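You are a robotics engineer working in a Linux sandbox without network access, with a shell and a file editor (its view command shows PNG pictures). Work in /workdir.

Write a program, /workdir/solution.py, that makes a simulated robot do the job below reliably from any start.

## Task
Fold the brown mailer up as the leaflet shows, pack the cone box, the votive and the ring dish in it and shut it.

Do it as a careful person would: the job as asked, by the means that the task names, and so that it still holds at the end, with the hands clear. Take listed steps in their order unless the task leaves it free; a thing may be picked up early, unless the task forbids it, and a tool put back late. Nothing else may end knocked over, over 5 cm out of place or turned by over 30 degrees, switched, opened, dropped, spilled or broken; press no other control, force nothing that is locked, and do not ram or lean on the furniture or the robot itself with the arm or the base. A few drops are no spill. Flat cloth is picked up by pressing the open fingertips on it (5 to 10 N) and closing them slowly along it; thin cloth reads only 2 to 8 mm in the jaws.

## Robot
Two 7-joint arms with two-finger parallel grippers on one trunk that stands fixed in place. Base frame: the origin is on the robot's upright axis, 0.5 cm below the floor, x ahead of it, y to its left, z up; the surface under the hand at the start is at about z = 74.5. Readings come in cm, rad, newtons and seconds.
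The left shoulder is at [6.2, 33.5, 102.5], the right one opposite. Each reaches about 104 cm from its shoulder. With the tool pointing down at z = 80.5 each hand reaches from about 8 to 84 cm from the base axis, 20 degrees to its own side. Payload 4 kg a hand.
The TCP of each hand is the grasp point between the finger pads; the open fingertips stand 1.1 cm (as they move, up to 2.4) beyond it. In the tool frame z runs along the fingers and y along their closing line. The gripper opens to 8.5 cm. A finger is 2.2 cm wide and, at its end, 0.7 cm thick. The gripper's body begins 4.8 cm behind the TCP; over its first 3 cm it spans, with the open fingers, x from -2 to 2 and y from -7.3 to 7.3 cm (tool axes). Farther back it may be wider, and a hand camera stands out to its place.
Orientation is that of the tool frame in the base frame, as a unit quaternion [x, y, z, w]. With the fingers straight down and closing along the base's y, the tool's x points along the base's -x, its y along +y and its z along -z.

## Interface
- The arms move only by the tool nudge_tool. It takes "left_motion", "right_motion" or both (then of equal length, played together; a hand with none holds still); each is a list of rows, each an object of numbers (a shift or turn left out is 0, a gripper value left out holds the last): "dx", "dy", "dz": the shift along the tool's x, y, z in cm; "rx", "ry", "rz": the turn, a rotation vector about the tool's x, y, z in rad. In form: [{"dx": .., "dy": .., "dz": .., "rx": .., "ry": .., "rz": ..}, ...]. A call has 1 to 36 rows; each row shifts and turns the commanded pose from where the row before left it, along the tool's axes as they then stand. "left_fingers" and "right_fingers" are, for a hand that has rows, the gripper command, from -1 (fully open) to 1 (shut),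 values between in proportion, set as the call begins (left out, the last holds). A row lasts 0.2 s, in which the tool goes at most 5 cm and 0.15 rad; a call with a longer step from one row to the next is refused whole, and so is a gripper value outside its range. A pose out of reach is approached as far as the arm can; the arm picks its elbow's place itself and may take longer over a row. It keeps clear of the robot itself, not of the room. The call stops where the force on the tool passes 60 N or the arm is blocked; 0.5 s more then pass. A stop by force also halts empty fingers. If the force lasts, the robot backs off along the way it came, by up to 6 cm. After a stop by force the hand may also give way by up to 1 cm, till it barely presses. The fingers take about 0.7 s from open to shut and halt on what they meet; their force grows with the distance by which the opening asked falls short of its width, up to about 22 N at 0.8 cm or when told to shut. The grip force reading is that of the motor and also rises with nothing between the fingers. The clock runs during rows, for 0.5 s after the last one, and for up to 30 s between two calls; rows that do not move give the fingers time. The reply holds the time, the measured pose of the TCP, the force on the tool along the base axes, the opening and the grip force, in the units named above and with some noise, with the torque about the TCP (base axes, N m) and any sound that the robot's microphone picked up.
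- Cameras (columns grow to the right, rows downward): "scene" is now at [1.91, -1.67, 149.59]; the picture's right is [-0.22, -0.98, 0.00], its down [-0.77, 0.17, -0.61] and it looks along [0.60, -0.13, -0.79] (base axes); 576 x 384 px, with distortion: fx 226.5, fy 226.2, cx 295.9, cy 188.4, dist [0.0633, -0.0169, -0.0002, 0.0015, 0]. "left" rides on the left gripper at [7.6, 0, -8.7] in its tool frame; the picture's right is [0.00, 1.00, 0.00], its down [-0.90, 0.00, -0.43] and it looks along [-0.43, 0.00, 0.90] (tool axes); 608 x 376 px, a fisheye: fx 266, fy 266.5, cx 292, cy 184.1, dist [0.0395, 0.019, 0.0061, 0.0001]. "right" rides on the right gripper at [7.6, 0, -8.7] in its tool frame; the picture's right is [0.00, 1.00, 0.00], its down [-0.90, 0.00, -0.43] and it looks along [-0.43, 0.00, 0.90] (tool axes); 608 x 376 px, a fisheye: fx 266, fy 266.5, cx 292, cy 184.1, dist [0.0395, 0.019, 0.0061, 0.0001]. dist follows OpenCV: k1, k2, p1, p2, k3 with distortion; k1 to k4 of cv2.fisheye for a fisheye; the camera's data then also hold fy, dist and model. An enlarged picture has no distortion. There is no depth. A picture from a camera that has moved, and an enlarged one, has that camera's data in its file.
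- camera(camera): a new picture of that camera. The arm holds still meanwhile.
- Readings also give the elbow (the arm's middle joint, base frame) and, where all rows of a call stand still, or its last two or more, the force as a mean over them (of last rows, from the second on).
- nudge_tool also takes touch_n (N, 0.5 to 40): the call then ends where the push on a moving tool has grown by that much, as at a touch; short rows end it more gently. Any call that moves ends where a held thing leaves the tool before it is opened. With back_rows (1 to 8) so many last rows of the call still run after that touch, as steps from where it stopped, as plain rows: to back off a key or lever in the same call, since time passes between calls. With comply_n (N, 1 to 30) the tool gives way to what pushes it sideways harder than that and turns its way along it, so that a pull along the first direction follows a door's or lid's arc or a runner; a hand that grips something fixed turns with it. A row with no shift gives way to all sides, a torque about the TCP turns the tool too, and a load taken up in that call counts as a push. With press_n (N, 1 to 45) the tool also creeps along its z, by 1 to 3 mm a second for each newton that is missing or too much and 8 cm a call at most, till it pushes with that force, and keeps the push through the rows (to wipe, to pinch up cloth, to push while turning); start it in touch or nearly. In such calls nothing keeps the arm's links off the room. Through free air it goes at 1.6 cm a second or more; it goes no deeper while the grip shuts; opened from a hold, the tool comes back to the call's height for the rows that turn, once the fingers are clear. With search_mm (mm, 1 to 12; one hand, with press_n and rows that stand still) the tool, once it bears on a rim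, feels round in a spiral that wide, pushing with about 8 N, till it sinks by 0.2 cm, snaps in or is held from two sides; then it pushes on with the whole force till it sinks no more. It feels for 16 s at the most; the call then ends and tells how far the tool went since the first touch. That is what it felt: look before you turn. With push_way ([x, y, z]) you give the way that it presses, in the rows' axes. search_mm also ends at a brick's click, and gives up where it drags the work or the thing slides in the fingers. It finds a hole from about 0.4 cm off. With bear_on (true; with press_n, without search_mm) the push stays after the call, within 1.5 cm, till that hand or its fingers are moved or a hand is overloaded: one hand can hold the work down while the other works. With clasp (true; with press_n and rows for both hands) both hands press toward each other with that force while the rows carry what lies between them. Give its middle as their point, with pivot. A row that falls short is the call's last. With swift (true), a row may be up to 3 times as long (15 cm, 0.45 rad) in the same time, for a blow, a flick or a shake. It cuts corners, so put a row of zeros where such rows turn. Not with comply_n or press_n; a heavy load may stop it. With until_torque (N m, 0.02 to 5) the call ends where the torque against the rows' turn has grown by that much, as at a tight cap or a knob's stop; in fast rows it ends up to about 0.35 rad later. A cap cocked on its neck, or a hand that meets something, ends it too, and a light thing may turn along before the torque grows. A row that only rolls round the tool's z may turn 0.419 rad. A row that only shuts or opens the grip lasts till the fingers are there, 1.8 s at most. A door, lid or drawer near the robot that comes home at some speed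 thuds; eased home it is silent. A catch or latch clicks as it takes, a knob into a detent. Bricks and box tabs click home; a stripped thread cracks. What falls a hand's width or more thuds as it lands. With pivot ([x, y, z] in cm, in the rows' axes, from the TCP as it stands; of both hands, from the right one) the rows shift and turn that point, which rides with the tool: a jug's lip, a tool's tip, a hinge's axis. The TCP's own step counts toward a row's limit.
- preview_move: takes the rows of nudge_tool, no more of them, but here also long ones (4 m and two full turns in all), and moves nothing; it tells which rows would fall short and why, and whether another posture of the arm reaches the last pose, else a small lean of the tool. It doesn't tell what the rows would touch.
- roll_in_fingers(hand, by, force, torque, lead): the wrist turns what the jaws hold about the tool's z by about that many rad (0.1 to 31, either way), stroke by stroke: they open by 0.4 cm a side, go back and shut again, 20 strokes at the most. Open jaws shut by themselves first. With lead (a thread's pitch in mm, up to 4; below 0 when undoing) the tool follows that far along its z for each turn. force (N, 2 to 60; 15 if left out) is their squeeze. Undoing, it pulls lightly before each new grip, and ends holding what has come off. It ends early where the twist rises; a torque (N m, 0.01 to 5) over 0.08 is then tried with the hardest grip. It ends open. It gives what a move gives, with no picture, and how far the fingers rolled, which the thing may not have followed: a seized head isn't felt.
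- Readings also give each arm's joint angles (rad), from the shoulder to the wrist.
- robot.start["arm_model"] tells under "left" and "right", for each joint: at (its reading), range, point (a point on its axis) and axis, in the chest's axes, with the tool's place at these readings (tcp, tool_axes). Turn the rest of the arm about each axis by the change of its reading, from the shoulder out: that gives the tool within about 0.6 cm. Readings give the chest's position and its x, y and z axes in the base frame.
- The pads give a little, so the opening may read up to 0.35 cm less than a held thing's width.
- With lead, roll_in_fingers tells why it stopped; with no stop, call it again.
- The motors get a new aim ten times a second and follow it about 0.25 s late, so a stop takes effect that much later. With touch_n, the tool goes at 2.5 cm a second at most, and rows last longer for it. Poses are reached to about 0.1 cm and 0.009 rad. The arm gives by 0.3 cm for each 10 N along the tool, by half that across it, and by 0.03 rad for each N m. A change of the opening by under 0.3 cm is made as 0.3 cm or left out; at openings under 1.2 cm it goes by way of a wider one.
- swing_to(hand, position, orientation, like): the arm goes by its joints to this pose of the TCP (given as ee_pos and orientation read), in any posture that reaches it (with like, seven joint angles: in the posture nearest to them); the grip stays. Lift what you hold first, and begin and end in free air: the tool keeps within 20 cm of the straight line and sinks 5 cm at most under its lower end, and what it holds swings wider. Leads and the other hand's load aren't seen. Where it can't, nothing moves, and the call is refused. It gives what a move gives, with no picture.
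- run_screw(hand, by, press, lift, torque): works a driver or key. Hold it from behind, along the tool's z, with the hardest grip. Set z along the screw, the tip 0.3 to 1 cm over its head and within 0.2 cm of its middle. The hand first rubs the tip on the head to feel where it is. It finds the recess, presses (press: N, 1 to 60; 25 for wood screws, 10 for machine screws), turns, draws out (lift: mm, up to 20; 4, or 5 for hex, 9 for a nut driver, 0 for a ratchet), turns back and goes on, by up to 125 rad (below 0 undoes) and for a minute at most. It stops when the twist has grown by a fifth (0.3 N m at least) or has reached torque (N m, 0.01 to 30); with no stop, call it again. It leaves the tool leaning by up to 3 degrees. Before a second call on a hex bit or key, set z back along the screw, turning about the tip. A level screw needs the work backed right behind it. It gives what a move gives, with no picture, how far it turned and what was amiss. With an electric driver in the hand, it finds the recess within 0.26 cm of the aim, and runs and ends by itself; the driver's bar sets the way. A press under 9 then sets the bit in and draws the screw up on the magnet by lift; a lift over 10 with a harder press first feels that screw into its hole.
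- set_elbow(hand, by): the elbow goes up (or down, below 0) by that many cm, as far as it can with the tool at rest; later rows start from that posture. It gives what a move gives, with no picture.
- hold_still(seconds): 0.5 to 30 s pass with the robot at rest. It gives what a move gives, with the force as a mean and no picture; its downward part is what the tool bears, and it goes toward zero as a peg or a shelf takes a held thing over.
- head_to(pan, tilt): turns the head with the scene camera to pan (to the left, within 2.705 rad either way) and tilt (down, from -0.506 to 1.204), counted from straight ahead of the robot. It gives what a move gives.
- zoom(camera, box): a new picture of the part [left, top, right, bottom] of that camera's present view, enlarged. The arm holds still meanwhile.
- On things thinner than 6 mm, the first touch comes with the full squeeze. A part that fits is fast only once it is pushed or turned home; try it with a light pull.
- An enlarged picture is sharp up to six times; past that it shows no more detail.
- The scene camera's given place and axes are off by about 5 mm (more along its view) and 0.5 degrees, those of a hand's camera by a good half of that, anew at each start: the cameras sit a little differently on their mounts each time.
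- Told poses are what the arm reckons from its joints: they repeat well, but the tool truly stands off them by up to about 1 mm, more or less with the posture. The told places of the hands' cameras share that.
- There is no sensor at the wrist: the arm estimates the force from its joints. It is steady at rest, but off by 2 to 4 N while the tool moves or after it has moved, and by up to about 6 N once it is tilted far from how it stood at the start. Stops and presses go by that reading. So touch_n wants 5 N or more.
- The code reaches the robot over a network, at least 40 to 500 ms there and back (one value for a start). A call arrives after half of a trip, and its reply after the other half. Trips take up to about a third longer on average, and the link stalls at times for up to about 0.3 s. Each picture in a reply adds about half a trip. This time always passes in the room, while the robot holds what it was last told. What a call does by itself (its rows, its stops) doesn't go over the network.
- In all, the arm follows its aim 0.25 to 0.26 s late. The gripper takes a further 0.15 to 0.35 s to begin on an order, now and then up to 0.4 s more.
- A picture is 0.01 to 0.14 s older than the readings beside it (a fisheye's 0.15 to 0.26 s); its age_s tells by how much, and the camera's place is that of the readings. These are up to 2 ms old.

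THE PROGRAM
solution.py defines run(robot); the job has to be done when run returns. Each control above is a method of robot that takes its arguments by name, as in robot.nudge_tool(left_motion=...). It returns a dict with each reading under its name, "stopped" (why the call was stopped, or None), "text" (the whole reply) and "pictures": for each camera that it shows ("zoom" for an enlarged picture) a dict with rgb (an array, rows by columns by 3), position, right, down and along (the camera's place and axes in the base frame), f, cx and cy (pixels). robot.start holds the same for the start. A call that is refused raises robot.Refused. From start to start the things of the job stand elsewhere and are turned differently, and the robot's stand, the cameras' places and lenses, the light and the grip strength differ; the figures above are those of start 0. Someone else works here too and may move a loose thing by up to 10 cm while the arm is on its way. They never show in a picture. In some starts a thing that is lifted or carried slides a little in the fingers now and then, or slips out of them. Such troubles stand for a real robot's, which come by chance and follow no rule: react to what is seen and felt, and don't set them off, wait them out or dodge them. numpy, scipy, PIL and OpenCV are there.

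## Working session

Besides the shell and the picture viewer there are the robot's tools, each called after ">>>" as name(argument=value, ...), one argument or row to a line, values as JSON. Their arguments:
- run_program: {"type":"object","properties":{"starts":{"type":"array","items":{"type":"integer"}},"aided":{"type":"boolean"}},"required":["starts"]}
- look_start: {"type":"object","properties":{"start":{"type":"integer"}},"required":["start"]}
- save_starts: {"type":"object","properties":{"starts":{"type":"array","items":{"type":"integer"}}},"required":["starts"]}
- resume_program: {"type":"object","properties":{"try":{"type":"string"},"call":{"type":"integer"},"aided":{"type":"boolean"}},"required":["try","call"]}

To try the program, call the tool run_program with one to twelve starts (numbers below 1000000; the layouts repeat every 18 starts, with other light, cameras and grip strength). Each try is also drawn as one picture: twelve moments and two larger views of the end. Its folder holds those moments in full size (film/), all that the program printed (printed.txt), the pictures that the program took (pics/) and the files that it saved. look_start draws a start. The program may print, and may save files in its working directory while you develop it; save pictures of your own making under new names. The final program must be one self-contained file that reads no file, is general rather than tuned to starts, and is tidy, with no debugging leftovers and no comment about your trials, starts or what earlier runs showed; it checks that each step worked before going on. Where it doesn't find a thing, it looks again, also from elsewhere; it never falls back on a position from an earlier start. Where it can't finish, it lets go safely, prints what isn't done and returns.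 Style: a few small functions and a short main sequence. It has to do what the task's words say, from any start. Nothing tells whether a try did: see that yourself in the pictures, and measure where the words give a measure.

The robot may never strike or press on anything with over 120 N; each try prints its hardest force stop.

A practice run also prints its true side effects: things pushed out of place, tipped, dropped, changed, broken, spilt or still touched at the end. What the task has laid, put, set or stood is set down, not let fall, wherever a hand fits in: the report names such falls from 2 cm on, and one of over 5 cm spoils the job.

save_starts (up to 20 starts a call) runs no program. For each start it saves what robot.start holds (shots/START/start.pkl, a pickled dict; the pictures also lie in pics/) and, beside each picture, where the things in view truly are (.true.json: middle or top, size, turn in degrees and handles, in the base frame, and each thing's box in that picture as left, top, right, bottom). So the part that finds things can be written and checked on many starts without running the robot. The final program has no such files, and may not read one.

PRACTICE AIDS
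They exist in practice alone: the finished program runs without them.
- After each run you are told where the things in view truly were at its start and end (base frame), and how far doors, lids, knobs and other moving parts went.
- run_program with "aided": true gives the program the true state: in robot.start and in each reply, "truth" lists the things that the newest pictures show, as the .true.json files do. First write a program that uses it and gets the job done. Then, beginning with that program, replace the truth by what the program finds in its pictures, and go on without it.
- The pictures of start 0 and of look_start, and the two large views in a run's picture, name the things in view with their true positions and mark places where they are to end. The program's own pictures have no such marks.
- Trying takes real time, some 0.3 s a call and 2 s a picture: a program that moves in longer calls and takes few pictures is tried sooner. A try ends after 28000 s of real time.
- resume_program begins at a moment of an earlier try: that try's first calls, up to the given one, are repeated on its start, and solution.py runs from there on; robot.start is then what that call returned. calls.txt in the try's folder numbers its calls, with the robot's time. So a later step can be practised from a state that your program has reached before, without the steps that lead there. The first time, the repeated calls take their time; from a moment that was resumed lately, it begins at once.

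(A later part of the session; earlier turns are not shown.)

```bash
cd /workdir; cat dev/core.py
```

```text
from collections import namedtuple
from contextlib import suppress
from itertools import product

import cv2
import numpy as np
from scipy import ndimage
from scipy.spatial.distance import cdist
from scipy.spatial.transform import Rotation

X, Y, Z = np.eye(3)
SIDE = {"left": 1, "right": -1}
OTHER = {"left": "right", "right": "left"}


class Trouble(Exception):
    """A step could not be done."""


# ---------------------------------------------------------------- poses

def vec(*parts):
    return np.array(parts, float)


def turn(axis, degrees):
    """Rotation matrix about an axis of any length."""
    return Rotation.from_rotvec(np.radians(degrees) * np.asarray(axis) / max(np.linalg.norm(axis), 1e-9)).as_matrix()


def heading(way):
    return np.degrees(np.arctan2(way[1], way[0]))


def tool(spin, u=0.0, v=0.0):
    """Fingers down, spun about the vertical, with the wrist leaning toward u and v (degrees)."""
    return turn(np.cross(Z, [u, v, 0]), np.hypot(u, v)) @ turn(Z, spin) @ np.diag([-1.0, 1, -1])


def tip_offset(axes, gap, facing=None):
    """From the TCP to the middle of the fingertips, or to their working edge that faces a given way."""
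    x, y, _ = (0, 0, 0) if facing is None else np.asarray(facing) @ axes
    edge = (1.1 * np.sign(x), 0) if abs(x) > abs(y) else (0, -gap / 2 * np.sign(y))
    return axes @ vec(*edge, np.sqrt(5.75 ** 2 - (gap / 2 - 0.57) ** 2) - 3.31)


def tips_at(point, axes, gap=0.0, facing=None):
    return np.asarray(point, float) - tip_offset(axes, gap, facing), axes


def shifted(pose, way):
    return pose[0] + way, pose[1]


def carried(frame, pose):
    """A pose that is given within a frame, as seen from outside it."""
    return frame[0] + frame[1] @ pose[0], frame[1] @ pose[1]


def in_steps(paths, step):
    """Cuts paths of equally many poses alike into steps that fit a row."""
    out = [[path[0]] for path in paths]
    for goals in list(zip(*paths))[1:]:
        legs = [(p, R, q - p, Rotation.from_matrix(R.T @ S).as_rotvec()) for (*_, (p, R)), (q, S) in zip(out, goals)]
        count = 1 + int(max(max(np.linalg.norm(d) / step, np.linalg.norm(r) / 0.14) for _, _, d, r in legs))
        for way, (p, R, d, r) in zip(out, legs):
            way += [(p + k * d, R @ Rotation.from_rotvec(k * r).as_matrix()) for k in np.arange(1, count + 1) / count]
    return out


def rows(poses):
    """Rows for nudge_tool that lead from each pose to the next."""
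    steps = [np.r_[R.T @ (q - p), Rotation.from_matrix(R.T @ S).as_rotvec()] for (p, R), (q, S) in zip(poses, poses[1:])]
    return [dict(zip(("dx", "dy", "dz", "rx", "ry", "rz"), step.tolist())) for step in steps]


# ---------------------------------------------------------------- arms

class Arm:
    """Kinematics of one arm in the base frame, for many postures at once."""

    HAND = np.array([(0, 0, -22, 4), (0, 0, -13, 4.2), (5, 2.5, -15, 2.8), (5, -2.5, -15, 2.8), (8, 0, -10, 2.2),
                     (-4, 0, -10, 2.3), (0, 4.8, -6, 2.3), (0, -4.8, -6, 2.3), (0, 0, 0, 2.4)])
    RADII = np.r_[[5.5] * 4, [5] * 4, HAND[:, 3]]

    def __init__(self, model, chest):
        self.model, self.chest = {key: np.array(value) for key, value in model.items()}, chest

    def shape(self, joints):
        """Points and axes of the joints, and the tool's position and axes."""
        R, t, points, axes = np.tile(np.eye(3), (len(joints), 1, 1)), self.chest, [], []
        for point, axis, angle in zip(self.model["point"], self.model["axis"], (joints - self.model["at"]).T):
            points.append(R @ point + t)
            axes.append(R @ axis)
            R = R @ Rotation.from_rotvec(np.outer(angle, axis)).as_matrix()
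            t = points[-1] - R @ point
        return np.stack(points, 1), np.stack(axes, 1), R @ self.model["tcp"] + t, R @ self.model["tool_axes"].T

    def solve(self, pose, joints, rounds):
        """Moves postures to a pose by the least joint motion, as the robot does; also gives what they miss it by."""
        for _ in range(rounds):
            points, axes, tcp, R = self.shape(joints)
            miss = np.hstack([(pose[0] - tcp) / 30, Rotation.from_matrix(pose[1] @ R.swapaxes(1, 2)).as_rotvec()])
            J = np.concatenate([np.cross(axes, tcp[:, None] - points) / 30, axes], 2)
            step = (J @ np.linalg.solve(J.swapaxes(1, 2) @ J + 1e-4 * np.eye(6), miss[..., None]))[..., 0]
            joints = joints + step / np.maximum(1, np.abs(step).max(1, keepdims=True) / 0.4)
        return joints, np.linalg.norm(miss, axis=1)

    def balls(self, joints):
        """Middles of balls that cover the arm and the hand."""
        points, _, tcp, R = self.shape(joints)
        limbs = [points[:, a] + k * (points[:, a + 2] - points[:, a]) for a in (1, 3) for k in (0.25, 0.5, 0.75, 1)]
        return np.concatenate([np.stack(limbs, 1), tcp[:, None] + self.HAND[:, :3] @ R.swapaxes(1, 2)], 1)

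    def play(self, joints):
        """How far the joints are from their ends."""
        return np.minimum(joints - self.model["range"][:, 0], self.model["range"][:, 1] - joints).min(1)


class Rig:
    """The robot, driven in the mailer's frame: u toward the lid, v to the left, z up from the table."""

    def __init__(self, robot):
        self.robot, self.state = robot, robot.start
        self.arms = {hand: Arm(robot.start["arm_model"][hand], vec(*robot.start["chest position"])) for hand in SIDE}
        self.origin, self.axes = vec(50, 0, 74.5), np.eye(3)
        self.aim = {hand: self.reading(hand) for hand in SIDE}
        self.holder = None
        self.wall = Y, -100.0
        self.travel = 11.0

    def reading(self, hand):
        return vec(*self.state[hand + "_ee_pos"]), Rotation.from_quat(self.state[hand + "_orientation"]).as_matrix()

    def joints(self, hand):
        return np.array([self.state[hand + "_joint angles"]])

    def to_base(self, pose):
        return carried((self.origin, self.axes), pose)

    def to_frame(self, pose):
        return self.axes.T @ (pose[0] - self.origin), self.axes.T @ pose[1]

    def pose(self, hand):
        return self.to_frame(self.reading(hand))

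    def gap(self, hand):
        return self.state[hand + "_gripper_width"]

    def tip(self, hand, facing=None):
        position, axes = self.pose(hand)
        return position + tip_offset(axes, self.gap(hand), facing)

    def force(self, hand):
        return self.axes.T @ self.state[hand + "_contact_force"]

    def ride(self, hand):
        """From now on the frame goes along with this hand, which holds the mailer."""
        self.holder = hand and (hand, self.tip(hand), self.pose(hand)[1][:, 1])

    def place(self, pose):
        """Sets the frame to the mailer's pose as seen."""
        self.origin, self.axes = pose
        self.ride(self.holder and self.holder[0])

    def take(self, reply):
        self.state = reply
        if self.holder:
            hand, tip, across = self.holder
            self.axes = self.axes @ turn(Z, np.degrees(np.arcsin(np.cross(across, self.pose(hand)[1][:, 1])[2])))
            self.origin[:2] += (self.axes @ (self.tip(hand) - tip))[:2]

    def move_both(self, paths, step=4.5, **options):
        """Runs the hands through their poses; returns why the robot stopped early, or None."""
        ways = in_steps([[self.aim[hand], *map(self.to_base, path)] for hand, path in paths.items()], step)
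        for first in range(0, len(ways[0]) - 1, 36):
            part = {hand: way[first:first + 37] for hand, way in zip(paths, ways)}
            self.take(self.robot.nudge_tool(**{hand + "_motion": rows(way) for hand, way in part.items()}, **options))
            why = "out of reach" if "out of reach" in self.state["text"] else self.state["stopped"]
            self.aim.update({hand: self.reading(hand) if why else way[-1] for hand, way in part.items()})
            if why:
                return why
        return None

    def move(self, hand, *path, step=4.5, **options):
        """Runs one hand through its poses, going on where mere card has brushed past the fingers."""
        why = self.move_both({hand: path}, step, **options)
        for _ in range(5):
            if why and "left the tool" in why:
                path = path[np.argmin([np.linalg.norm(p - self.pose(hand)[0]) for p, _ in path]):]
                why = self.move_both({hand: path}, step, **options)
        if why:
            raise Trouble(f"the {hand} hand was stopped: {why}")

    def touch(self, hand, way, newtons=5.0, step=0.12):
        """Feels along `way`; tells whether the hand met something."""
        return "force" in (self.move_both({hand: [shifted(self.to_frame(self.aim[hand]), way)]}, step, touch_n=newtons) or "")

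    def shift(self, hand, way, **options):
        self.move(hand, shifted(self.to_frame(self.aim[hand]), way), **options)

    def rise(self, hand):
        """Draws the hand straight up until its fingertips are at the travelling height."""
        if self.tip(hand)[2] < self.travel - 0.5:
            self.move(hand, self.above(self.pose(hand)))

    def grip(self, hand, gap):
        self.take(self.robot.nudge_tool(**{hand + "_motion": [{"dz": 0.0}], hand + "_fingers": float(1 - gap / 4.25)}))

    def pinch(self, hand):
        self.grip(hand, 0)
        if self.gap(hand) < 0.12:
            raise Trouble(f"the {hand} hand missed the card")

    def bear(self, hand, newtons):
        """Presses down and keeps doing so; the frame then goes along with this hand."""
        down = self.aim[hand][1].T @ -Z
        self.take(self.robot.nudge_tool(**{hand + "_motion": [{"dz": 0.0}] * 4}, press_n=newtons, bear_on=True, push_way=down.tolist()))
        self.aim[hand] = self.reading(hand)[0] - 0.04 * newtons * Z, self.aim[hand][1]
        self.ride(hand)

    def wait(self, seconds):
        self.take(self.robot.hold_still(seconds=seconds))

    def room(self, hand, joints):
        """How far postures keep from the wall, the robot's trunk and shoulder, the other arm and the joints' ends (cm)."""
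        arm, other = self.arms[hand], OTHER[hand]
        balls, others = arm.balls(joints), self.arms[other].balls(self.joints(other))[0]
        (x, y, z), shoulder = balls.transpose(2, 0, 1), arm.model["point"][0]
        gaps = [balls @ self.wall[0] - self.wall[1], np.hypot(x + 2, y) - 8, np.maximum(x - 14, z - 90),
                np.where(Arm.RADII < 5, np.hypot(x - shoulder[0], y - shoulder[1]) - 9, np.inf),
                (cdist(balls.reshape(-1, 3), others) - Arm.RADII).min(1).reshape(x.shape) - 1]
        return np.minimum((np.min(gaps, 0) - Arm.RADII).min(1), 25 * arm.play(joints))

    def route(self, hand, path):
        """The postures by which to swing to a path so that the arm has most room there and along it, and that room."""
        arm, now, here = self.arms[hand], self.joints(hand), self.reading(hand)[0]
        poses = in_steps([[self.to_base(pose) for pose in (self.above(path[0]), *path, self.above(path[-1]))]], 4.0)[0]
        aim = -SIDE[hand] * np.radians(heading(poses[0][0] - arm.model["point"][1]))
        seeds = vec(aim, 0.6, 0, 1.5, 0, 0.8, 0) + np.random.default_rng(0).uniform(-1, 1, (150, 7)) * (1.2, 0.6, 1.5, 0.5, 2, 1, 3)
        joints = (arm.solve(poses[0], np.vstack([now, seeds]), 25)[0] + np.pi) % (2 * np.pi) - np.pi
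        change, route, rooms, bends = joints - now, [], [], []
        cost = np.abs(joints[:, 2] + 0.2) + 0.3 * np.abs(change[:, :6]).max(1) + (joints[:, 5] < 0)
        for k in np.arange(1, 13) / 12:
            position = here + k * (poses[0][0] - here)
            between, miss = arm.solve((position, arm.shape(now + k * change)[3]), now + k * change, 3)
            upright = arm.balls(between)[..., 2].min(1) > position[2] - 1
            rooms.append(np.where((miss < 0.02) & upright, self.room(hand, between) + max(0, 3 - self.room(hand, now)[0]), -20))
            route.append(between)
        for pose in poses:
            joints, miss = arm.solve(pose, joints, 2)
            rooms.append(np.where(miss < 0.05, self.room(hand, joints), -20))
            bends.append(np.abs(joints[:, 5]))
        cramp = np.interp(rooms, [-20, -0.2, 0, 2, 7], [99, 20, 7, 2, 0])
        best = np.argmin(cost + cramp.max(0) + cramp.mean(0) + np.interp(np.min(bends, 0), [0, 0.3], [8, 0]))
        stride = 12 // min(4, 1 + int(np.abs(change[best, :6]).max() / 0.5))
        return np.array(route)[stride - 1::stride, best], np.min(rooms, 0)[best]

    def roomy(self, hand, paths, ample=1.0):
        """The first of several paths that leaves the arm ample room, else the best of them."""
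        rooms = []
        while len(rooms) < len(paths) and max(rooms, default=0) < ample:
            rooms.append(self.route(hand, paths[len(rooms)])[1])
        return paths[np.argmax(rooms)]

    def above(self, pose):
        return shifted(pose, max(0.0, self.travel - pose[0][2] - tip_offset(pose[1], 0)[2]) * Z)

    def swing(self, hand, route):
        """Goes through postures by the joints, or by rows where the robot finds no such way."""
        for joints, position, axes in zip(route, *self.arms[hand].shape(route)[2:]):
            try:
                self.take(self.robot.swing_to(hand=hand, position=position.tolist(), like=joints.tolist(),
                                              orientation=Rotation.from_matrix(axes).as_quat().tolist()))
            except self.robot.Refused:
                self.move(hand, self.to_frame((position, axes)))
            self.aim[hand] = self.reading(hand)
            if "left the tool" not in (self.state["stopped"] or "left the tool"):
                raise Trouble(f"the {hand} arm was stopped: {self.state['stopped']}")

    def unwind(self, hand):
        """Brings an arm whose shoulder is bent over backward into the usual posture."""
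        now = self.joints(hand)[0]
        if now[1] < 0:
            self.swing(hand, np.linspace(now, [0.1, 0.1, 0, 1.7, 0, 1.35, now[6]], 4)[1:])

    def reach(self, hand, gap, *path):
        """Brings the hand over the work to the first pose of a path, in a posture that suits the rest of it."""
        self.rise(hand)
        if abs(self.gap(hand) - gap) > 0.15:
            self.grip(hand, gap)
        route, room = self.route(hand, path)
        log('   room %.1f' % room, len(route), route[-1])
        if room < -1:
            raise Trouble(f"the {hand} arm has no room for its next move")
        self.swing(hand, route)
        self.move(hand, self.above(path[0]), path[0])
```

```bash
cd /workdir; cat dev/fold.py
```

```text
# ---------------------------------------------------------------- folding

CREASE_TIME = 5.0
LEANS = 0, -8, 8, -16, -24, -32
HINGE_Z, WALL_U, WALL_V, EAR_V, HEIGHT, EAR = 0.15, 6.15, 9.58, 9.25, 6.11, 5.55


def outward(hand, **lean):
    """Fingers closing along u, the camera on the hand's own side."""
    return tool(180 + 90 * SIDE[hand], **lean)


def park(rig, hand, ahead=0):
    """Takes a hand aside, from where its camera sees the mailer and that side of the table."""
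    side = SIDE[hand]
    places = [[tips_at((ahead + u, v * side, rig.travel + 2), tool(180 - 90 * side, u, (v - 10) * side))]
              for v in (22, 17) for u in (0, -8, 8, -16)]
    rig.reach(hand, 0, *rig.roomy(hand, places, 3))


def hold_down(rig, hand):
    """Pins the flat blank to the table with the shut fingers."""
    v, lean = (1.5, 25) if hand == "left" else (2.6, -38)
    pins = [[tips_at((3.5, v, 1.8), turn(Z, a * SIDE[hand]) @ outward(hand, v=lean))] for a in (0, -15, 15, 30)]
    rig.reach(hand, 0, *rig.roomy(hand, pins))
    if not rig.touch(hand, -2 * Z):
        raise Trouble("the blank was not felt")
    rig.bear(hand, 45)


def hold_wall(rig, hand, u, v, axes, top=(0, 0, 0), spot=None):
    """Holds the mailer by an upright panel, whose top may stand off its foot, and presses it on the table."""
    way = [tips_at(point, axes, 0.3) for point in (vec(u, v, 5) + top, (u, v, 2.8), (u, v, 1.3))]
    turned = (way[2][0], rig.to_frame(spot)[1] @ axes) if spot else way[2]
    rig.reach(hand, 3.5, *way, turned)
    rig.move(hand, way[1])
    rig.grip(hand, 1.3)
    rig.move(hand, way[2])
    rig.touch(hand, -1.5 * Z)
    rig.pinch(hand)
    rig.bear(hand, 30)


def let_go(rig, hand, gap=None):
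    if rig.holder and rig.holder[0] == hand:
        rig.ride(None)
    rig.move(hand, rig.pose(hand))
    if gap:
        rig.grip(hand, gap)
    rig.rise(hand)


def on_flap(hinge, out, degrees, radius):
    """A point on the back of a flap that is raised by this angle."""
    a = np.radians(degrees)
    return hinge + radius * (np.cos(a) * out + np.sin(a) * Z) + HINGE_Z * (np.sin(a) * out - np.cos(a) * Z)


def pry(rig, hand, hinge, out, length, newtons, then):
    """Lifts a flat flap by its edge with the side of the shut fingers, so that it stays partly up."""
    def finger(degrees, off, up=0.0):
        return tips_at(on_flap(hinge, out, degrees, length) + off * out + up * Z, then[0][1], 0, -out)

    rig.reach(hand, 0, finger(0, 0.9, 0.7), finger(52, -1), *then[::4])
    idle = rig.force(hand)
    rig.touch(hand, -1.3 * Z)
    table, bite = np.clip(rig.tip(hand)[2], -0.2, 0.2), 0.15
    rig.move(hand, finger(0, 0.7, table + 0.06), finger(0, -bite, table + 0.06), step=0.15)
    length = (rig.tip(hand, -out) - hinge) @ out
    rig.move(hand, finger(0, 0.15, table + 0.06), finger(0, 0.1, table - 0.12), finger(0, -bite, table - 0.08), step=0.1)
    for _ in range(8):
        missing = newtons - (rig.force(hand) - idle) @ out
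        log('  edge %.2f z %.2f bite %.2f missing %.1f' % ((rig.tip(hand, -out) - hinge) @ out - length, rig.tip(hand)[2] - table, bite, missing))
        if missing < 1.5:
            break
        bite = min(bite + 0.5, bite + missing / 20, newtons / 8)
        rig.move(hand, finger(0, -bite, table - 0.05), step=0.1)
    more = max(0.35, 0.55 * bite)
    rig.move(hand, *[finger(a, -bite - more * min(1, a / 10), table) for a in 52 * np.linspace(0.1, 1, 20) ** 2])
    rig.wait(1.5)
    rig.move(hand, finger(42, 1.3), finger(20, 1.2))


def behind(hinge, out, length, axes, degrees):
    """The shut fingers pushing on the back of a flap that is raised by this angle."""
    if degrees < 90:
        point = on_flap(hinge, out, degrees, length - 0.25) - np.interp(degrees, [50, 90], [1.5, 1.0]) * Z
    else:
        point = on_flap(hinge, out, degrees, length - 1.2)
    return tips_at(point, axes, 0, -out)


def crease(rig, hand, way, out):
    """Follows a flap round, holds it there till the crease has set, and lets it back."""
    rig.move(hand, shifted(way[0], 1.4 * out), *way)
    rig.wait(CREASE_TIME)
    back = way[:len(way) // 3:-2]
    rig.move(hand, *back, shifted(back[-1], 1.5 * out))
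    rig.rise(hand)


def fold_front_wall(rig, hand):
    side = SIDE[hand]
    way = [behind(vec(-WALL_U, 6.5 * side, HINGE_Z), -X, HEIGHT, tool(180, v=10 * side), a) for a in range(20, 143, 4)]
    pry(rig, hand, vec(-WALL_U, 2 * side, HINGE_Z), -X, HEIGHT, 18, way)
    crease(rig, hand, way, -X)


def fold_front_ear(rig, hand):
    """Sweeps an ear of the standing front wall round into the box, creases it and sets the wall up again."""
    side = SIDE[hand]

    def finger(degrees):
        a = np.radians(degrees)
        axes = tool(90 + 90 * side, -15 * np.cos(a), 15 * side * max(0, np.sin(a)))
        return tips_at((-6.5 + 4.7 * np.sin(a), side * (EAR_V + 4.7 * np.cos(a)), 2), axes)

    way = [finger(a) for a in range(-60, 136, 5)]
    rig.reach(hand, 0, *way[::3])
    rig.move(hand, *way)
    rig.wait(CREASE_TIME)
    rig.move(hand, *way[:20:-2])
    rig.reach(hand, 0, tips_at((-9.5, 6 * side, 5), tool(180), 0, X))
    rig.shift(hand, 3.2 * X)
    rig.shift(hand, -2.5 * X, step=0.15)
    rig.rise(hand)


def fold_back_ear(rig, hand):
    out = SIDE[hand] * Y
    hinge = vec(8.8, 0, HINGE_Z) + EAR_V * out
    way = rig.roomy(hand, [[behind(hinge, out, EAR, outward(hand, u=lean), a) for a in range(20, 157, 4)] for lean in LEANS])
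    pry(rig, hand, hinge, out, EAR, 6, way)
    crease(rig, hand, way, out)


def crease_side(rig, hand):
    """Pries a side's inner wall off the table and creases the outer wall, which then stands half up."""
    out = SIDE[hand] * Y
    arc = (7.5, 11, 14.5, 17.6, 19.3, 20.8, 22), (10.1, 9.7, 8.3, 6, 3, 0.9, 0.6)
    way = [tips_at(v * out + (-1, 0, np.interp(v, *arc)), tool(270), 0, -out) for v in np.linspace(22, 7.5, 30)]
    pry(rig, hand, vec(-1, 0, HINGE_Z) + (WALL_V + 6.3) * out, out, 6.27, 10, way)
    crease(rig, hand, way, out)


def raise_back_wall(rig, hand):
    """Takes the back wall by the corner of its ear and stands it up."""
    def grasp(degrees, lean):
        point = vec(WALL_U, SIDE[hand] * EAR_V, HINGE_Z) + turn(Y, -degrees) @ vec(3.8, 0, 5.0)
        axes = tool(0, u=lean + 15 - degrees / 4.5)
        return tips_at(point + 0.6 * axes[:, 2], axes)

    way = rig.roomy(hand, [[grasp(a, lean) for a in range(0, 89, 2)] for lean in LEANS])
    rig.reach(hand, 3, *way[::11])
    rig.pinch(hand)
    rig.move(hand, *way)
    rig.touch(hand, vec(-0.8, 0, -1.2), 8)
    rig.shift(hand, vec(0.4, 0, 0.5))
    rig.travel = 27


def roll_side(rig, hand):
    """Stands a side up, rolls its inner wall over the ears and presses it down with the palm; tells whether it clicked."""
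    side = SIDE[hand]

    def finger(v, z, gap=0.0, lean=15):
        return tips_at((np.interp(lean, [15, 36], [-2, 2.5]), side * v, z), tool(180, u=-lean), gap, side * Y)

    over = (17, 8.3), (11, 8.0), (8, 7.8), (6.2, 7.4), (5.7, 6.5), (5.7, 5.5)
    shut, spread = [finger(v, z) for v, z in ((21, 6.5), *over, (5.7, 4.3))], [finger(v, z, 5.8) for v, z in over]
    closing = (5.4, 5.2, 4.8, 15), (5.4, 3.6, 4.1, 15), (6.4, 2.6, 3.2, 20), (7.4, 2.2, 2.2, 36), (8.2, 1.8, 1.4, 36)
    back, pinch, away = (finger(5.7, 13), finger(17, 13), spread[0]), finger(8.55, 1.5, 1.4, 36), finger(7.7, 8, 3)
    rig.reach(hand, 0, *shut, *back, *spread, finger(*closing[1]), pinch, away)
    rig.move(hand, *shut, step=0.7)
    rig.wait(CREASE_TIME)
    rig.move(hand, *back)
    rig.grip(hand, 5.8)
    rig.move(hand, *spread, step=0.7)
    for v, z, gap, lean in closing:
        rig.move(hand, finger(v, z, gap, lean), step=0.7)
        rig.grip(hand, gap)
        if rig.gap(hand) > gap + 1.2:
            return False
    rig.move(hand, pinch, step=0.3)
    rig.grip(hand, 0.65)
    heard = ""
    for _ in range(14):
        rig.shift(hand, -0.3 * Z, step=0.2)
        heard += rig.state["text"]
        if rig.force(hand)[2] > (42 if "click" in heard else 50):
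            break
    rig.grip(hand, 0)
    rig.wait(3)
    rig.move(hand, rig.pose(hand))
    rig.grip(hand, 3)
    rig.move(hand, away)
    return "click" in heard


LID_HINGE, LID = vec(6.2, 0, 6.26), 12.1
FLAP_HINGE = vec(6.45, 0, 18.15)


def fold_flap(rig, hand):
    """Turns the tuck flap over by its side edge, then squeezes it against the lid."""
    def grasp(degrees, v=5.9):
        R = turn(Y, -degrees)
        return tips_at(FLAP_HINGE + R @ vec(0, v, 3.8), R @ tool(270, v=80))

    rig.reach(hand, 4, tips_at((6, 14, 27), outward(hand, v=30)), grasp(0, 12), grasp(0), grasp(60), grasp(120), grasp(70, 12))
    rig.move(hand, grasp(0, 12), grasp(0))
    rig.pinch(hand)
    rig.move(hand, *[grasp(a) for a in range(5, 121, 5)])
    rig.wait(2)
    rig.pinch(hand)
    rig.move(hand, *[grasp(a) for a in range(110, 69, -10)])
    rig.grip(hand, 3)
    rig.move(hand, grasp(70, 12), tips_at((4, 12, 27), outward(hand, v=25)))

    def finger(ahead, up, gap):
        return tips_at(FLAP_HINGE + (-ahead, 3, up), outward(hand, v=25), gap, X)

    rig.reach(hand, 6, finger(4.2, 3, 6), finger(0, -4, 0))
    for ahead, up, gap in ((4.2, -2.2, 6), (3.8, -2.6, 4.5), (3, -3.6, 4.5), (2.2, -3.8, 3), (1.6, -4, 2.2)):
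        rig.move(hand, finger(ahead, up, gap), step=0.7)
        rig.grip(hand, gap)
    rig.wait(CREASE_TIME)
    rig.move(hand, finger(3.5, -4, 6), finger(4.2, -2, 6), finger(4.2, 2, 6), step=0.5, **{hand + "_fingers": -0.4})
    rig.travel = 21.5


def fold_wing(rig, hand):
    """Sweeps a wing of the standing lid round until it lies against the lid."""
    side = SIDE[hand]

    def finger(degrees):
        u, v = np.interp(degrees, [60, 110, 175], [9, -5, -30]), np.interp(degrees, [60, 140], [14, 26])
        point = vec(6.3, 8.5 * side, 8.6) + turn(Z, side * degrees) @ vec(1.25, 2.6 * side, 0)
        return tips_at(point, tool(180 + side * min(degrees, 115), u, side * v))

    way = [finger(a) for a in range(-30, 176, 5)]
    rig.reach(hand, 0, tips_at((10, 11 * side, 19), tool(180 - 30 * side, -5, 14 * side)), *way[::5], way[19])
    rig.move(hand, *way)
    rig.wait(CREASE_TIME)
    rig.move(hand, *way[:18:-2])
    park(rig, hand)


def tip_lid(rig, hand):
    """Tips the lid forward by its ridge, so that it stays leaning."""
    way = [tips_at(LID_HINGE + turn(Y, -a) @ vec(0.1, 0, 11.2), outward(hand, v=8 * SIDE[hand]), 1.6) for a in range(0, 61, 2)]
    rig.reach(hand, 1.6, shifted(way[0], 2 * Z), way[-1])
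    rig.move(hand, *way, step=0.5)
    rig.wait(CREASE_TIME)
    rig.grip(hand, 8.5)


def shut_lid(rig, hand):
    """Presses the leaning lid home with one finger while the other steers the flap in."""
    def straddle(degrees, gap, radius=5.5):
        return tips_at(LID_HINGE + turn(Y, -degrees) @ vec(HINGE_Z, 0, radius), outward(hand, v=8 * SIDE[hand]), gap, -X)

    rig.reach(hand, 8.5, shifted(straddle(32, 8.5), 2 * Z), straddle(90, 8.5, 9))
    for degrees, gap in ((32, 7), (50, 6.5), (61, 6.5), (72, 6.5), (75, 7.2), (78, 7.9), (81, 8.5)):
        rig.move(hand, straddle(degrees, gap), step=0.4)
        rig.grip(hand, gap)
    rig.move(hand, straddle(88, 8.5), straddle(88, 8.5, 9), step=0.4)
    for _ in range(8):
        if rig.force(hand)[2] < 30:
            rig.shift(hand, -0.4 * Z, step=0.2)
    rig.wait(CREASE_TIME)
    park(rig, hand)
```

```bash
cd /workdir; cat dev/pack.py dev/main.py
```

```text
# ---------------------------------------------------------------- packing

Good = namedtuple("Good", "shape slot rim leans gap")
GOODS = (Good(RING_DISH, (3.0, -4.3), 2.4, (35, 26, 44), 2.2), Good(VOTIVE, (3.3, 4.4), -2.25, (35, 26, 44), 2.4),
         Good(CONE_BOX, (-3.0, 0), 0, (13,), 8.5))
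Plan = namedtuple("Plan", "hand pose grasp gap path")
MAILER_BLOCKS = ((-6.4, -9.8, 0), (6.5, 9.8, 6.5)), ((5.5, -13.6, 8), (7, 13.6, 24))
LANE, CARRY = 22.0, 8.5


def clears_mailer(path):
    balls = np.array([p + Arm.HAND[:, :3] @ R.T for p, R in in_steps([path], 2.0)[0]])
    return all((np.linalg.norm(balls - np.clip(balls, *block), axis=2) > Arm.HAND[:, 3]).all() for block in MAILER_BLOCKS)


def ways_in(good, lane, spots):
    """Grasps, openings and the way on from beside the box: into the thing's slot, or else to a handier spot on the table."""
    (u, v), gap, last = good.slot, good.gap, good.leans[0]
    v += good.rim
    steps = (-2.5, lane, CARRY, 13), (-2.5, v, CARRY, 13), ((2 * u - 2.5) / 3, v, 1.4, last), (u, v, 0.9, last)
    way = [tips_at((u, v, z + 1.1), tool(180, u=-lean), gap) for u, v, z, lean in steps]
    for lean in good.leans:
        yield tips_at((0, good.rim, 1.1), tool(180, u=-lean), gap), gap, way
    for lean, spin, (u, v) in product((10, -15, 30, 50), (0, 90, -90), spots):
        grasp = tips_at((0, 0, 1.1), turn(Z, spin) @ tool(180, u=-lean), 5.5)
        yield grasp, 8.5, [shifted(grasp, point) for point in ((u, lane, CARRY), (u, v, CARRY), (u, v, 0.9))]


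def plans(good, point, yaw, spots):
    """Ways to fetch a thing round the lid, the plainest first."""
    yaws = sorted((yaw + np.arange(0, 360, good.shape.symmetry) + 180) % 360 - 180, key=abs)
    hands = sorted(SIDE, key=lambda hand: -point[1] * SIDE[hand])
    for both_sides in zip(*[ways_in(good, SIDE[hand] * LANE, spots) for hand in hands]):
        for (grasp, gap, way), hand, a in product(both_sides, hands, yaws):
            pose = point, turn(Z, a)
            low = carried(pose, grasp)
            path = [low, shifted(low, CARRY * Z), shifted(low, vec(0, way[0][0][1] - low[0][1], CARRY)), *way]
            if abs(a) < 135 and clears_mailer(path[:4 if len(way) > 3 else 6]):
                yield Plan(hand, pose, grasp, gap, path)


def pick(rig, eyes, shape, plan):
    """Goes over a thing, looks at it closely and takes it unless it has moved off."""
    hand, path = plan.hand, plan.path
    rig.reach(hand, plan.gap, *path[3:0:-1], *path)
    rig.move(hand, path[2], path[1])
    pose, count = eyes.fit(eyes.look(hand), shape, rig.to_base(plan.pose))
    point, R = rig.to_frame(pose)
    log('  close look', point, heading(R[:, 0]), count, 'planned', plan.pose[0], heading(plan.pose[1][:, 0]))
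    if count > 15 and np.linalg.norm(point - plan.pose[0]) < 1.5:
        grasp = carried((point, plan.pose[1] if shape is VOTIVE else R), plan.grasp)
        rig.move(hand, shifted(grasp, 2.4 * Z))
        rig.touch(hand, -2.4 * Z, step=0.3)
    rig.grip(hand, 0)


def put(rig, plan):
    """Carries what the hand holds along its way and sets it down; an empty hand stops short."""
    hand, path = plan.hand, plan.path
    for part in (path[1:4], path[4:5], path[5:]):
        rig.move(hand, *part, step=1.5)
        if rig.gap(hand) < 0.15:
            return
    rig.touch(hand, -1.4 * Z)
    rig.grip(hand, min(8.5, rig.gap(hand) + 1.2))
    rig.shift(hand, -3 * path[-1][1][:, 2], step=1)
    rig.move(hand, path[4])


# ---------------------------------------------------------------- the job

SPOTS = (-3, -17), (-3, 17), (10, -22), (10, 22), (-13, 0)
WORK_SPOT, WORK_PLAY = vec(53, -4, 5), vec(2, 5, 5)
LID_ROOM = np.array([(0, 4, 10), (0, -4, 10), (7, 7, 8), (7, -7, 8)])
SIDES_ROOM = np.array([*LID_ROOM, (3, 12, 5), (-3, 12, 5), (-1, -21, 5.5)])


def find(rig, eyes, shape, views):
    """The pose of a thing in the base frame; where the views lack it, the hands go and look from elsewhere."""
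    for ahead in (0, 14, -12, None):
        pose, score = search(views, shape, rig.origin)
        log('  search', shape.name, pose[0], '%.2f' % score)
        if score > 0.55:
            return eyes.fit(views, shape, pose)[0]
        if ahead is None:
            raise Trouble(f"the {shape.name} was not found")
        for hand in SIDE:
            park(rig, hand, ahead)
        views = eyes.look()


def survey(rig, eyes):
    """Finds the wall and the blank, feels how high it lies and sets the cameras right by its outline."""
    rig.travel, rig.wall = 20, find_wall(eyes.first, rig.origin[2])
    for hand in SIDE:
        rig.unwind(hand)
    rig.place(find(rig, eyes, BLANK, eyes.first))
    views, heights = [], []
    for hand in SIDE:
        park(rig, hand)
    for hand in SIDE:
        high, low = (tips_at((2, 4 * SIDE[hand], z), outward(hand, v=15 * SIDE[hand])) for z in (16, 4.5))
        rig.reach(hand, 0, high, low)
        views += eyes.look(hand)
        rig.move(hand, low)
        if not rig.touch(hand, -8 * Z):
            raise Trouble("the table was not felt")
        heights.append(rig.tip(hand)[2] - 0.62)
        park(rig, hand)
    rig.origin[2] += min(heights)
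    views += eyes.look()
    rig.place(eyes.fit(views, BLANK, find(rig, eyes, BLANK, views[-3:]), mounts=True)[0])
    rig.travel, rig.wall = 11, find_wall(eyes.first + views, rig.origin[2])
    return eyes.first + views


def work_spot(rig, views, circles):
    """The pose nearest to where both arms work best that keeps off the wall and has these circles (u, v, radius) free."""
    points = grid(0.5, rig.origin[2])

    def cells(places):
        return (places - points[0, 0]).T[:2] / 0.5

    def cost(spot):
        pose = spot * (1, 1, 0), turn(Z, spot[2])
        room = ndimage.map_coordinates(clearance, cells(placed(circles[:, :2], pose)), order=1) - circles[:, 2]
        room = np.r_[room, placed([(0, -24)], pose) @ rig.wall[0] - rig.wall[1] - 9]
        return np.sum(((spot - WORK_SPOT) / WORK_PLAY) ** 2) + 3 * np.sum(np.minimum(0, room) ** 2)

    blank = cells(placed(1.06 * BLANK.outline, (rig.origin, rig.axes)))
    free = cv2.fillPoly(np.uint8(bare(views, points)), [np.int32(blank[::-1].T.round())], 1)
    clearance = 0.5 * ndimage.distance_transform_edt(ndimage.median_filter(free, 5))
    x, y, yaw = min(np.mgrid[40:66, -30:30, -20:40:5].reshape(3, -1).T, key=cost)
    return vec(x, y, rig.origin[2]), turn(Z, yaw)


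def draw(rig, hand, spot):
    """Draws the held mailer over the table to a spot; tells whether that was needed."""
    shift, R = rig.to_frame(spot)
    log('  slide by', shift, heading(R[:, 0]))
    needed = np.linalg.norm(shift) > 2 or abs(heading(R[:, 0])) > 6
    if needed:
        rig.move(hand, carried((shift, R), rig.to_frame(rig.aim[hand])), step=0.7)
        rig.bear(hand, 30)
    return needed


def draw_by_ear(rig, eyes, spot):
    """The mailer may swing about the held ear's crease on its way, so it is looked for on that arc."""
    for _ in range(3):
        if not draw(rig, "left", spot):
            return
        park(rig, "right")
        pivot = vec(WALL_U, EAR_V, 0)
        guesses = [rig.to_base((pivot - turn(Z, a) @ pivot, turn(Z, a))) for a in (0, 6, -6, 12, -12, -18)]
        rig.place(eyes.best_fit(eyes.look("right", "scene"), RIGHT_SIDE, guesses))


def fold(rig, eyes, step, hand, spot, shape=None):
    """Does a fold until no card shows at a spot where the panel was before; with a shape, the mailer is measured anew."""
    points = vec(1, SIDE[hand], 1) * spot + np.outer(np.linspace(-0.6, 0.6, 5), Y)
    for _ in range(4):
        step(rig, hand)
        views = eyes.look(hand, OTHER[hand], "scene") if shape else eyes.look(hand)
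        if shape:
            rig.place(eyes.fit(views, shape, (rig.origin, rig.axes))[0])
        card = views[0].shows(rig.origin + points @ rig.axes.T, CARD).mean()
        log('  check %s %.2f' % (step.__name__, card))
        if card < 0.6:
            return
    raise Trouble(f"{step.__name__} did not work on the {hand}")


def pin(rig, eyes, hand):
    """Pins the blank down, and once more if it turns out to lie elsewhere."""
    for _ in range(3):
        hold_down(rig, hand)
        before, views = rig.origin, eyes.look()
        rig.place(eyes.best_fit(views, BLANK, [(before, rig.axes), search(views, BLANK, before, 12)[0]]))
        log('  pin', rig.origin - before)
        if np.linalg.norm(rig.origin - before) < 1.5:
            return
        let_go(rig, hand)
    raise Trouble("the blank could not be pinned down")


def fold_flat(rig, eyes):
    """The folds that are made on the flat blank."""
    pin(rig, eyes, "right")
    fold(rig, eyes, fold_front_wall, "left", (-11, 3, 0), BLANK)
    fold(rig, eyes, fold_front_ear, "left", (-6.9, 13, 2.5), BLANK)
    fold(rig, eyes, fold_back_ear, "left", (9, 13, 0), BLANK)
    fold(rig, eyes, crease_side, "left", (0, 18, 0), BLANK)
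    park(rig, "left")
    let_go(rig, "right")
    park(rig, "right")
    pin(rig, eyes, "left")
    fold(rig, eyes, fold_back_ear, "right", (9, 13, 0), BLANK)
    let_go(rig, "left")


def lock_side(rig, hand):
    if not any(roll_side(rig, hand) for _ in range(3)):
        raise Trouble(f"the {hand} side's tabs did not click home")


def fold_sides(rig, eyes, spot):
    hold_wall(rig, "left", -WALL_U, 3, outward("left", v=15), -X)
    raise_back_wall(rig, "right")
    let_go(rig, "left", 3.5)
    hold_wall(rig, "left", 2.2, 8.7, turn(Z, 8) @ tool(0, u=-12), spot=spot)
    let_go(rig, "right", 3)
    park(rig, "right")
    draw_by_ear(rig, eyes, spot)
    fold(rig, eyes, fold_front_ear, "right", (-6.9, 13, 2.5))
    fold(rig, eyes, crease_side, "right", (0, 21, 0))
    lock_side(rig, "right")
    hold_wall(rig, "right", -2.2, -EAR_V, tool(180, u=-14))
    let_go(rig, "left", 3)
    lock_side(rig, "left")
    let_go(rig, "right", 3)


def measure(rig, eyes, *hands):
    """Parks these hands and takes the box's pose anew."""
    for hand in hands:
        park(rig, hand)
    views = eyes.look()
    pose, count = eyes.fit(views, BOX, (rig.origin, rig.axes))
    log('  box', rig.to_frame(pose)[0], heading(rig.to_frame(pose)[1][:, 0]), count)
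    if count > 40:
        rig.place(pose)
    return views


def fold_lid(rig, eyes, spot):
    for hand in SIDE:
        holder = OTHER[hand]
        hold_wall(rig, holder, -WALL_U, 5.3 * SIDE[holder], outward(holder, v=14 * SIDE[holder]), spot=spot)
        if hand == "left":
            draw(rig, holder, spot)
            fold_flap(rig, hand)
        fold(rig, eyes, fold_wing, hand, (6.3, 12.3, 13))
        let_go(rig, holder, 3)
        measure(rig, eyes, *SIDE)


def fetch(rig, eyes, views, good, pose):
    """One go at bringing a thing into the box, or nearer to it; gives the hand that went."""
    spots = [spot for spot in SPOTS if bare(views, placed(regular(12, 4) + spot, (rig.origin, rig.axes))).all()]
    for plan in plans(good, pose[0], heading(pose[1][:, 0]), spots):
        if rig.route(plan.hand, plan.path[3:0:-1] + plan.path)[1] > 0.3:
            pick(rig, eyes, good.shape, plan)
            put(rig, plan)
            return plan.hand
    raise Trouble(f"the {good.shape.name} is out of reach")


def pack(rig, eyes):
    """Puts the goods into the box, looking anew after each go."""
    views = measure(rig, eyes, *SIDE)
    for good in GOODS:
        for _ in range(8):
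            log('  inside', good.shape.name, '%.2f' % search(views, good.shape, rig.origin, 8)[1])
            if search(views, good.shape, rig.origin, 8)[1] > 0.2:
                break
            pose = rig.to_frame(find(rig, eyes, good.shape, views))
            views = measure(rig, eyes, fetch(rig, eyes, views, good, pose))
        else:
            raise Trouble(f"the {good.shape.name} is not in the box")


def withdraw(rig, hand):
    """Sets down what the hand may hold, opens it and lifts it clear."""
    with suppress(Trouble, rig.robot.Refused):
        if rig.gap(hand) > 0.4 and rig.state[hand + "_grasp_force"] > 10:
            rig.touch(hand, -rig.tip(hand)[2] * Z, step=0.4)
        let_go(rig, hand, min(8.5, rig.gap(hand) + 1.5))


def run(robot):
    rig, eyes = Rig(robot), Eyes(robot)
    undone = ["folding the mailer", "packing the goods", "shutting the lid"]
    try:
        views = survey(rig, eyes)
        sides_spot, lid_spot = (work_spot(rig, views, circles) for circles in (SIDES_ROOM, LID_ROOM))
        fold_flat(rig, eyes)
        fold_sides(rig, eyes, sides_spot)
        undone.pop(0)
        pack(rig, eyes)
        undone.pop(0)
        fold_lid(rig, eyes, lid_spot)
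        tip_lid(rig, "left")
        fold(rig, eyes, shut_lid, "left", (-5, -9.5, 8.3))
        print("The mailer is folded, packed and shut.")
    except (Trouble, robot.Refused) as trouble:
        print(f"Not done: {', '.join(undone)} ({trouble}).")
        for hand in SIDE:
            withdraw(rig, hand)
```

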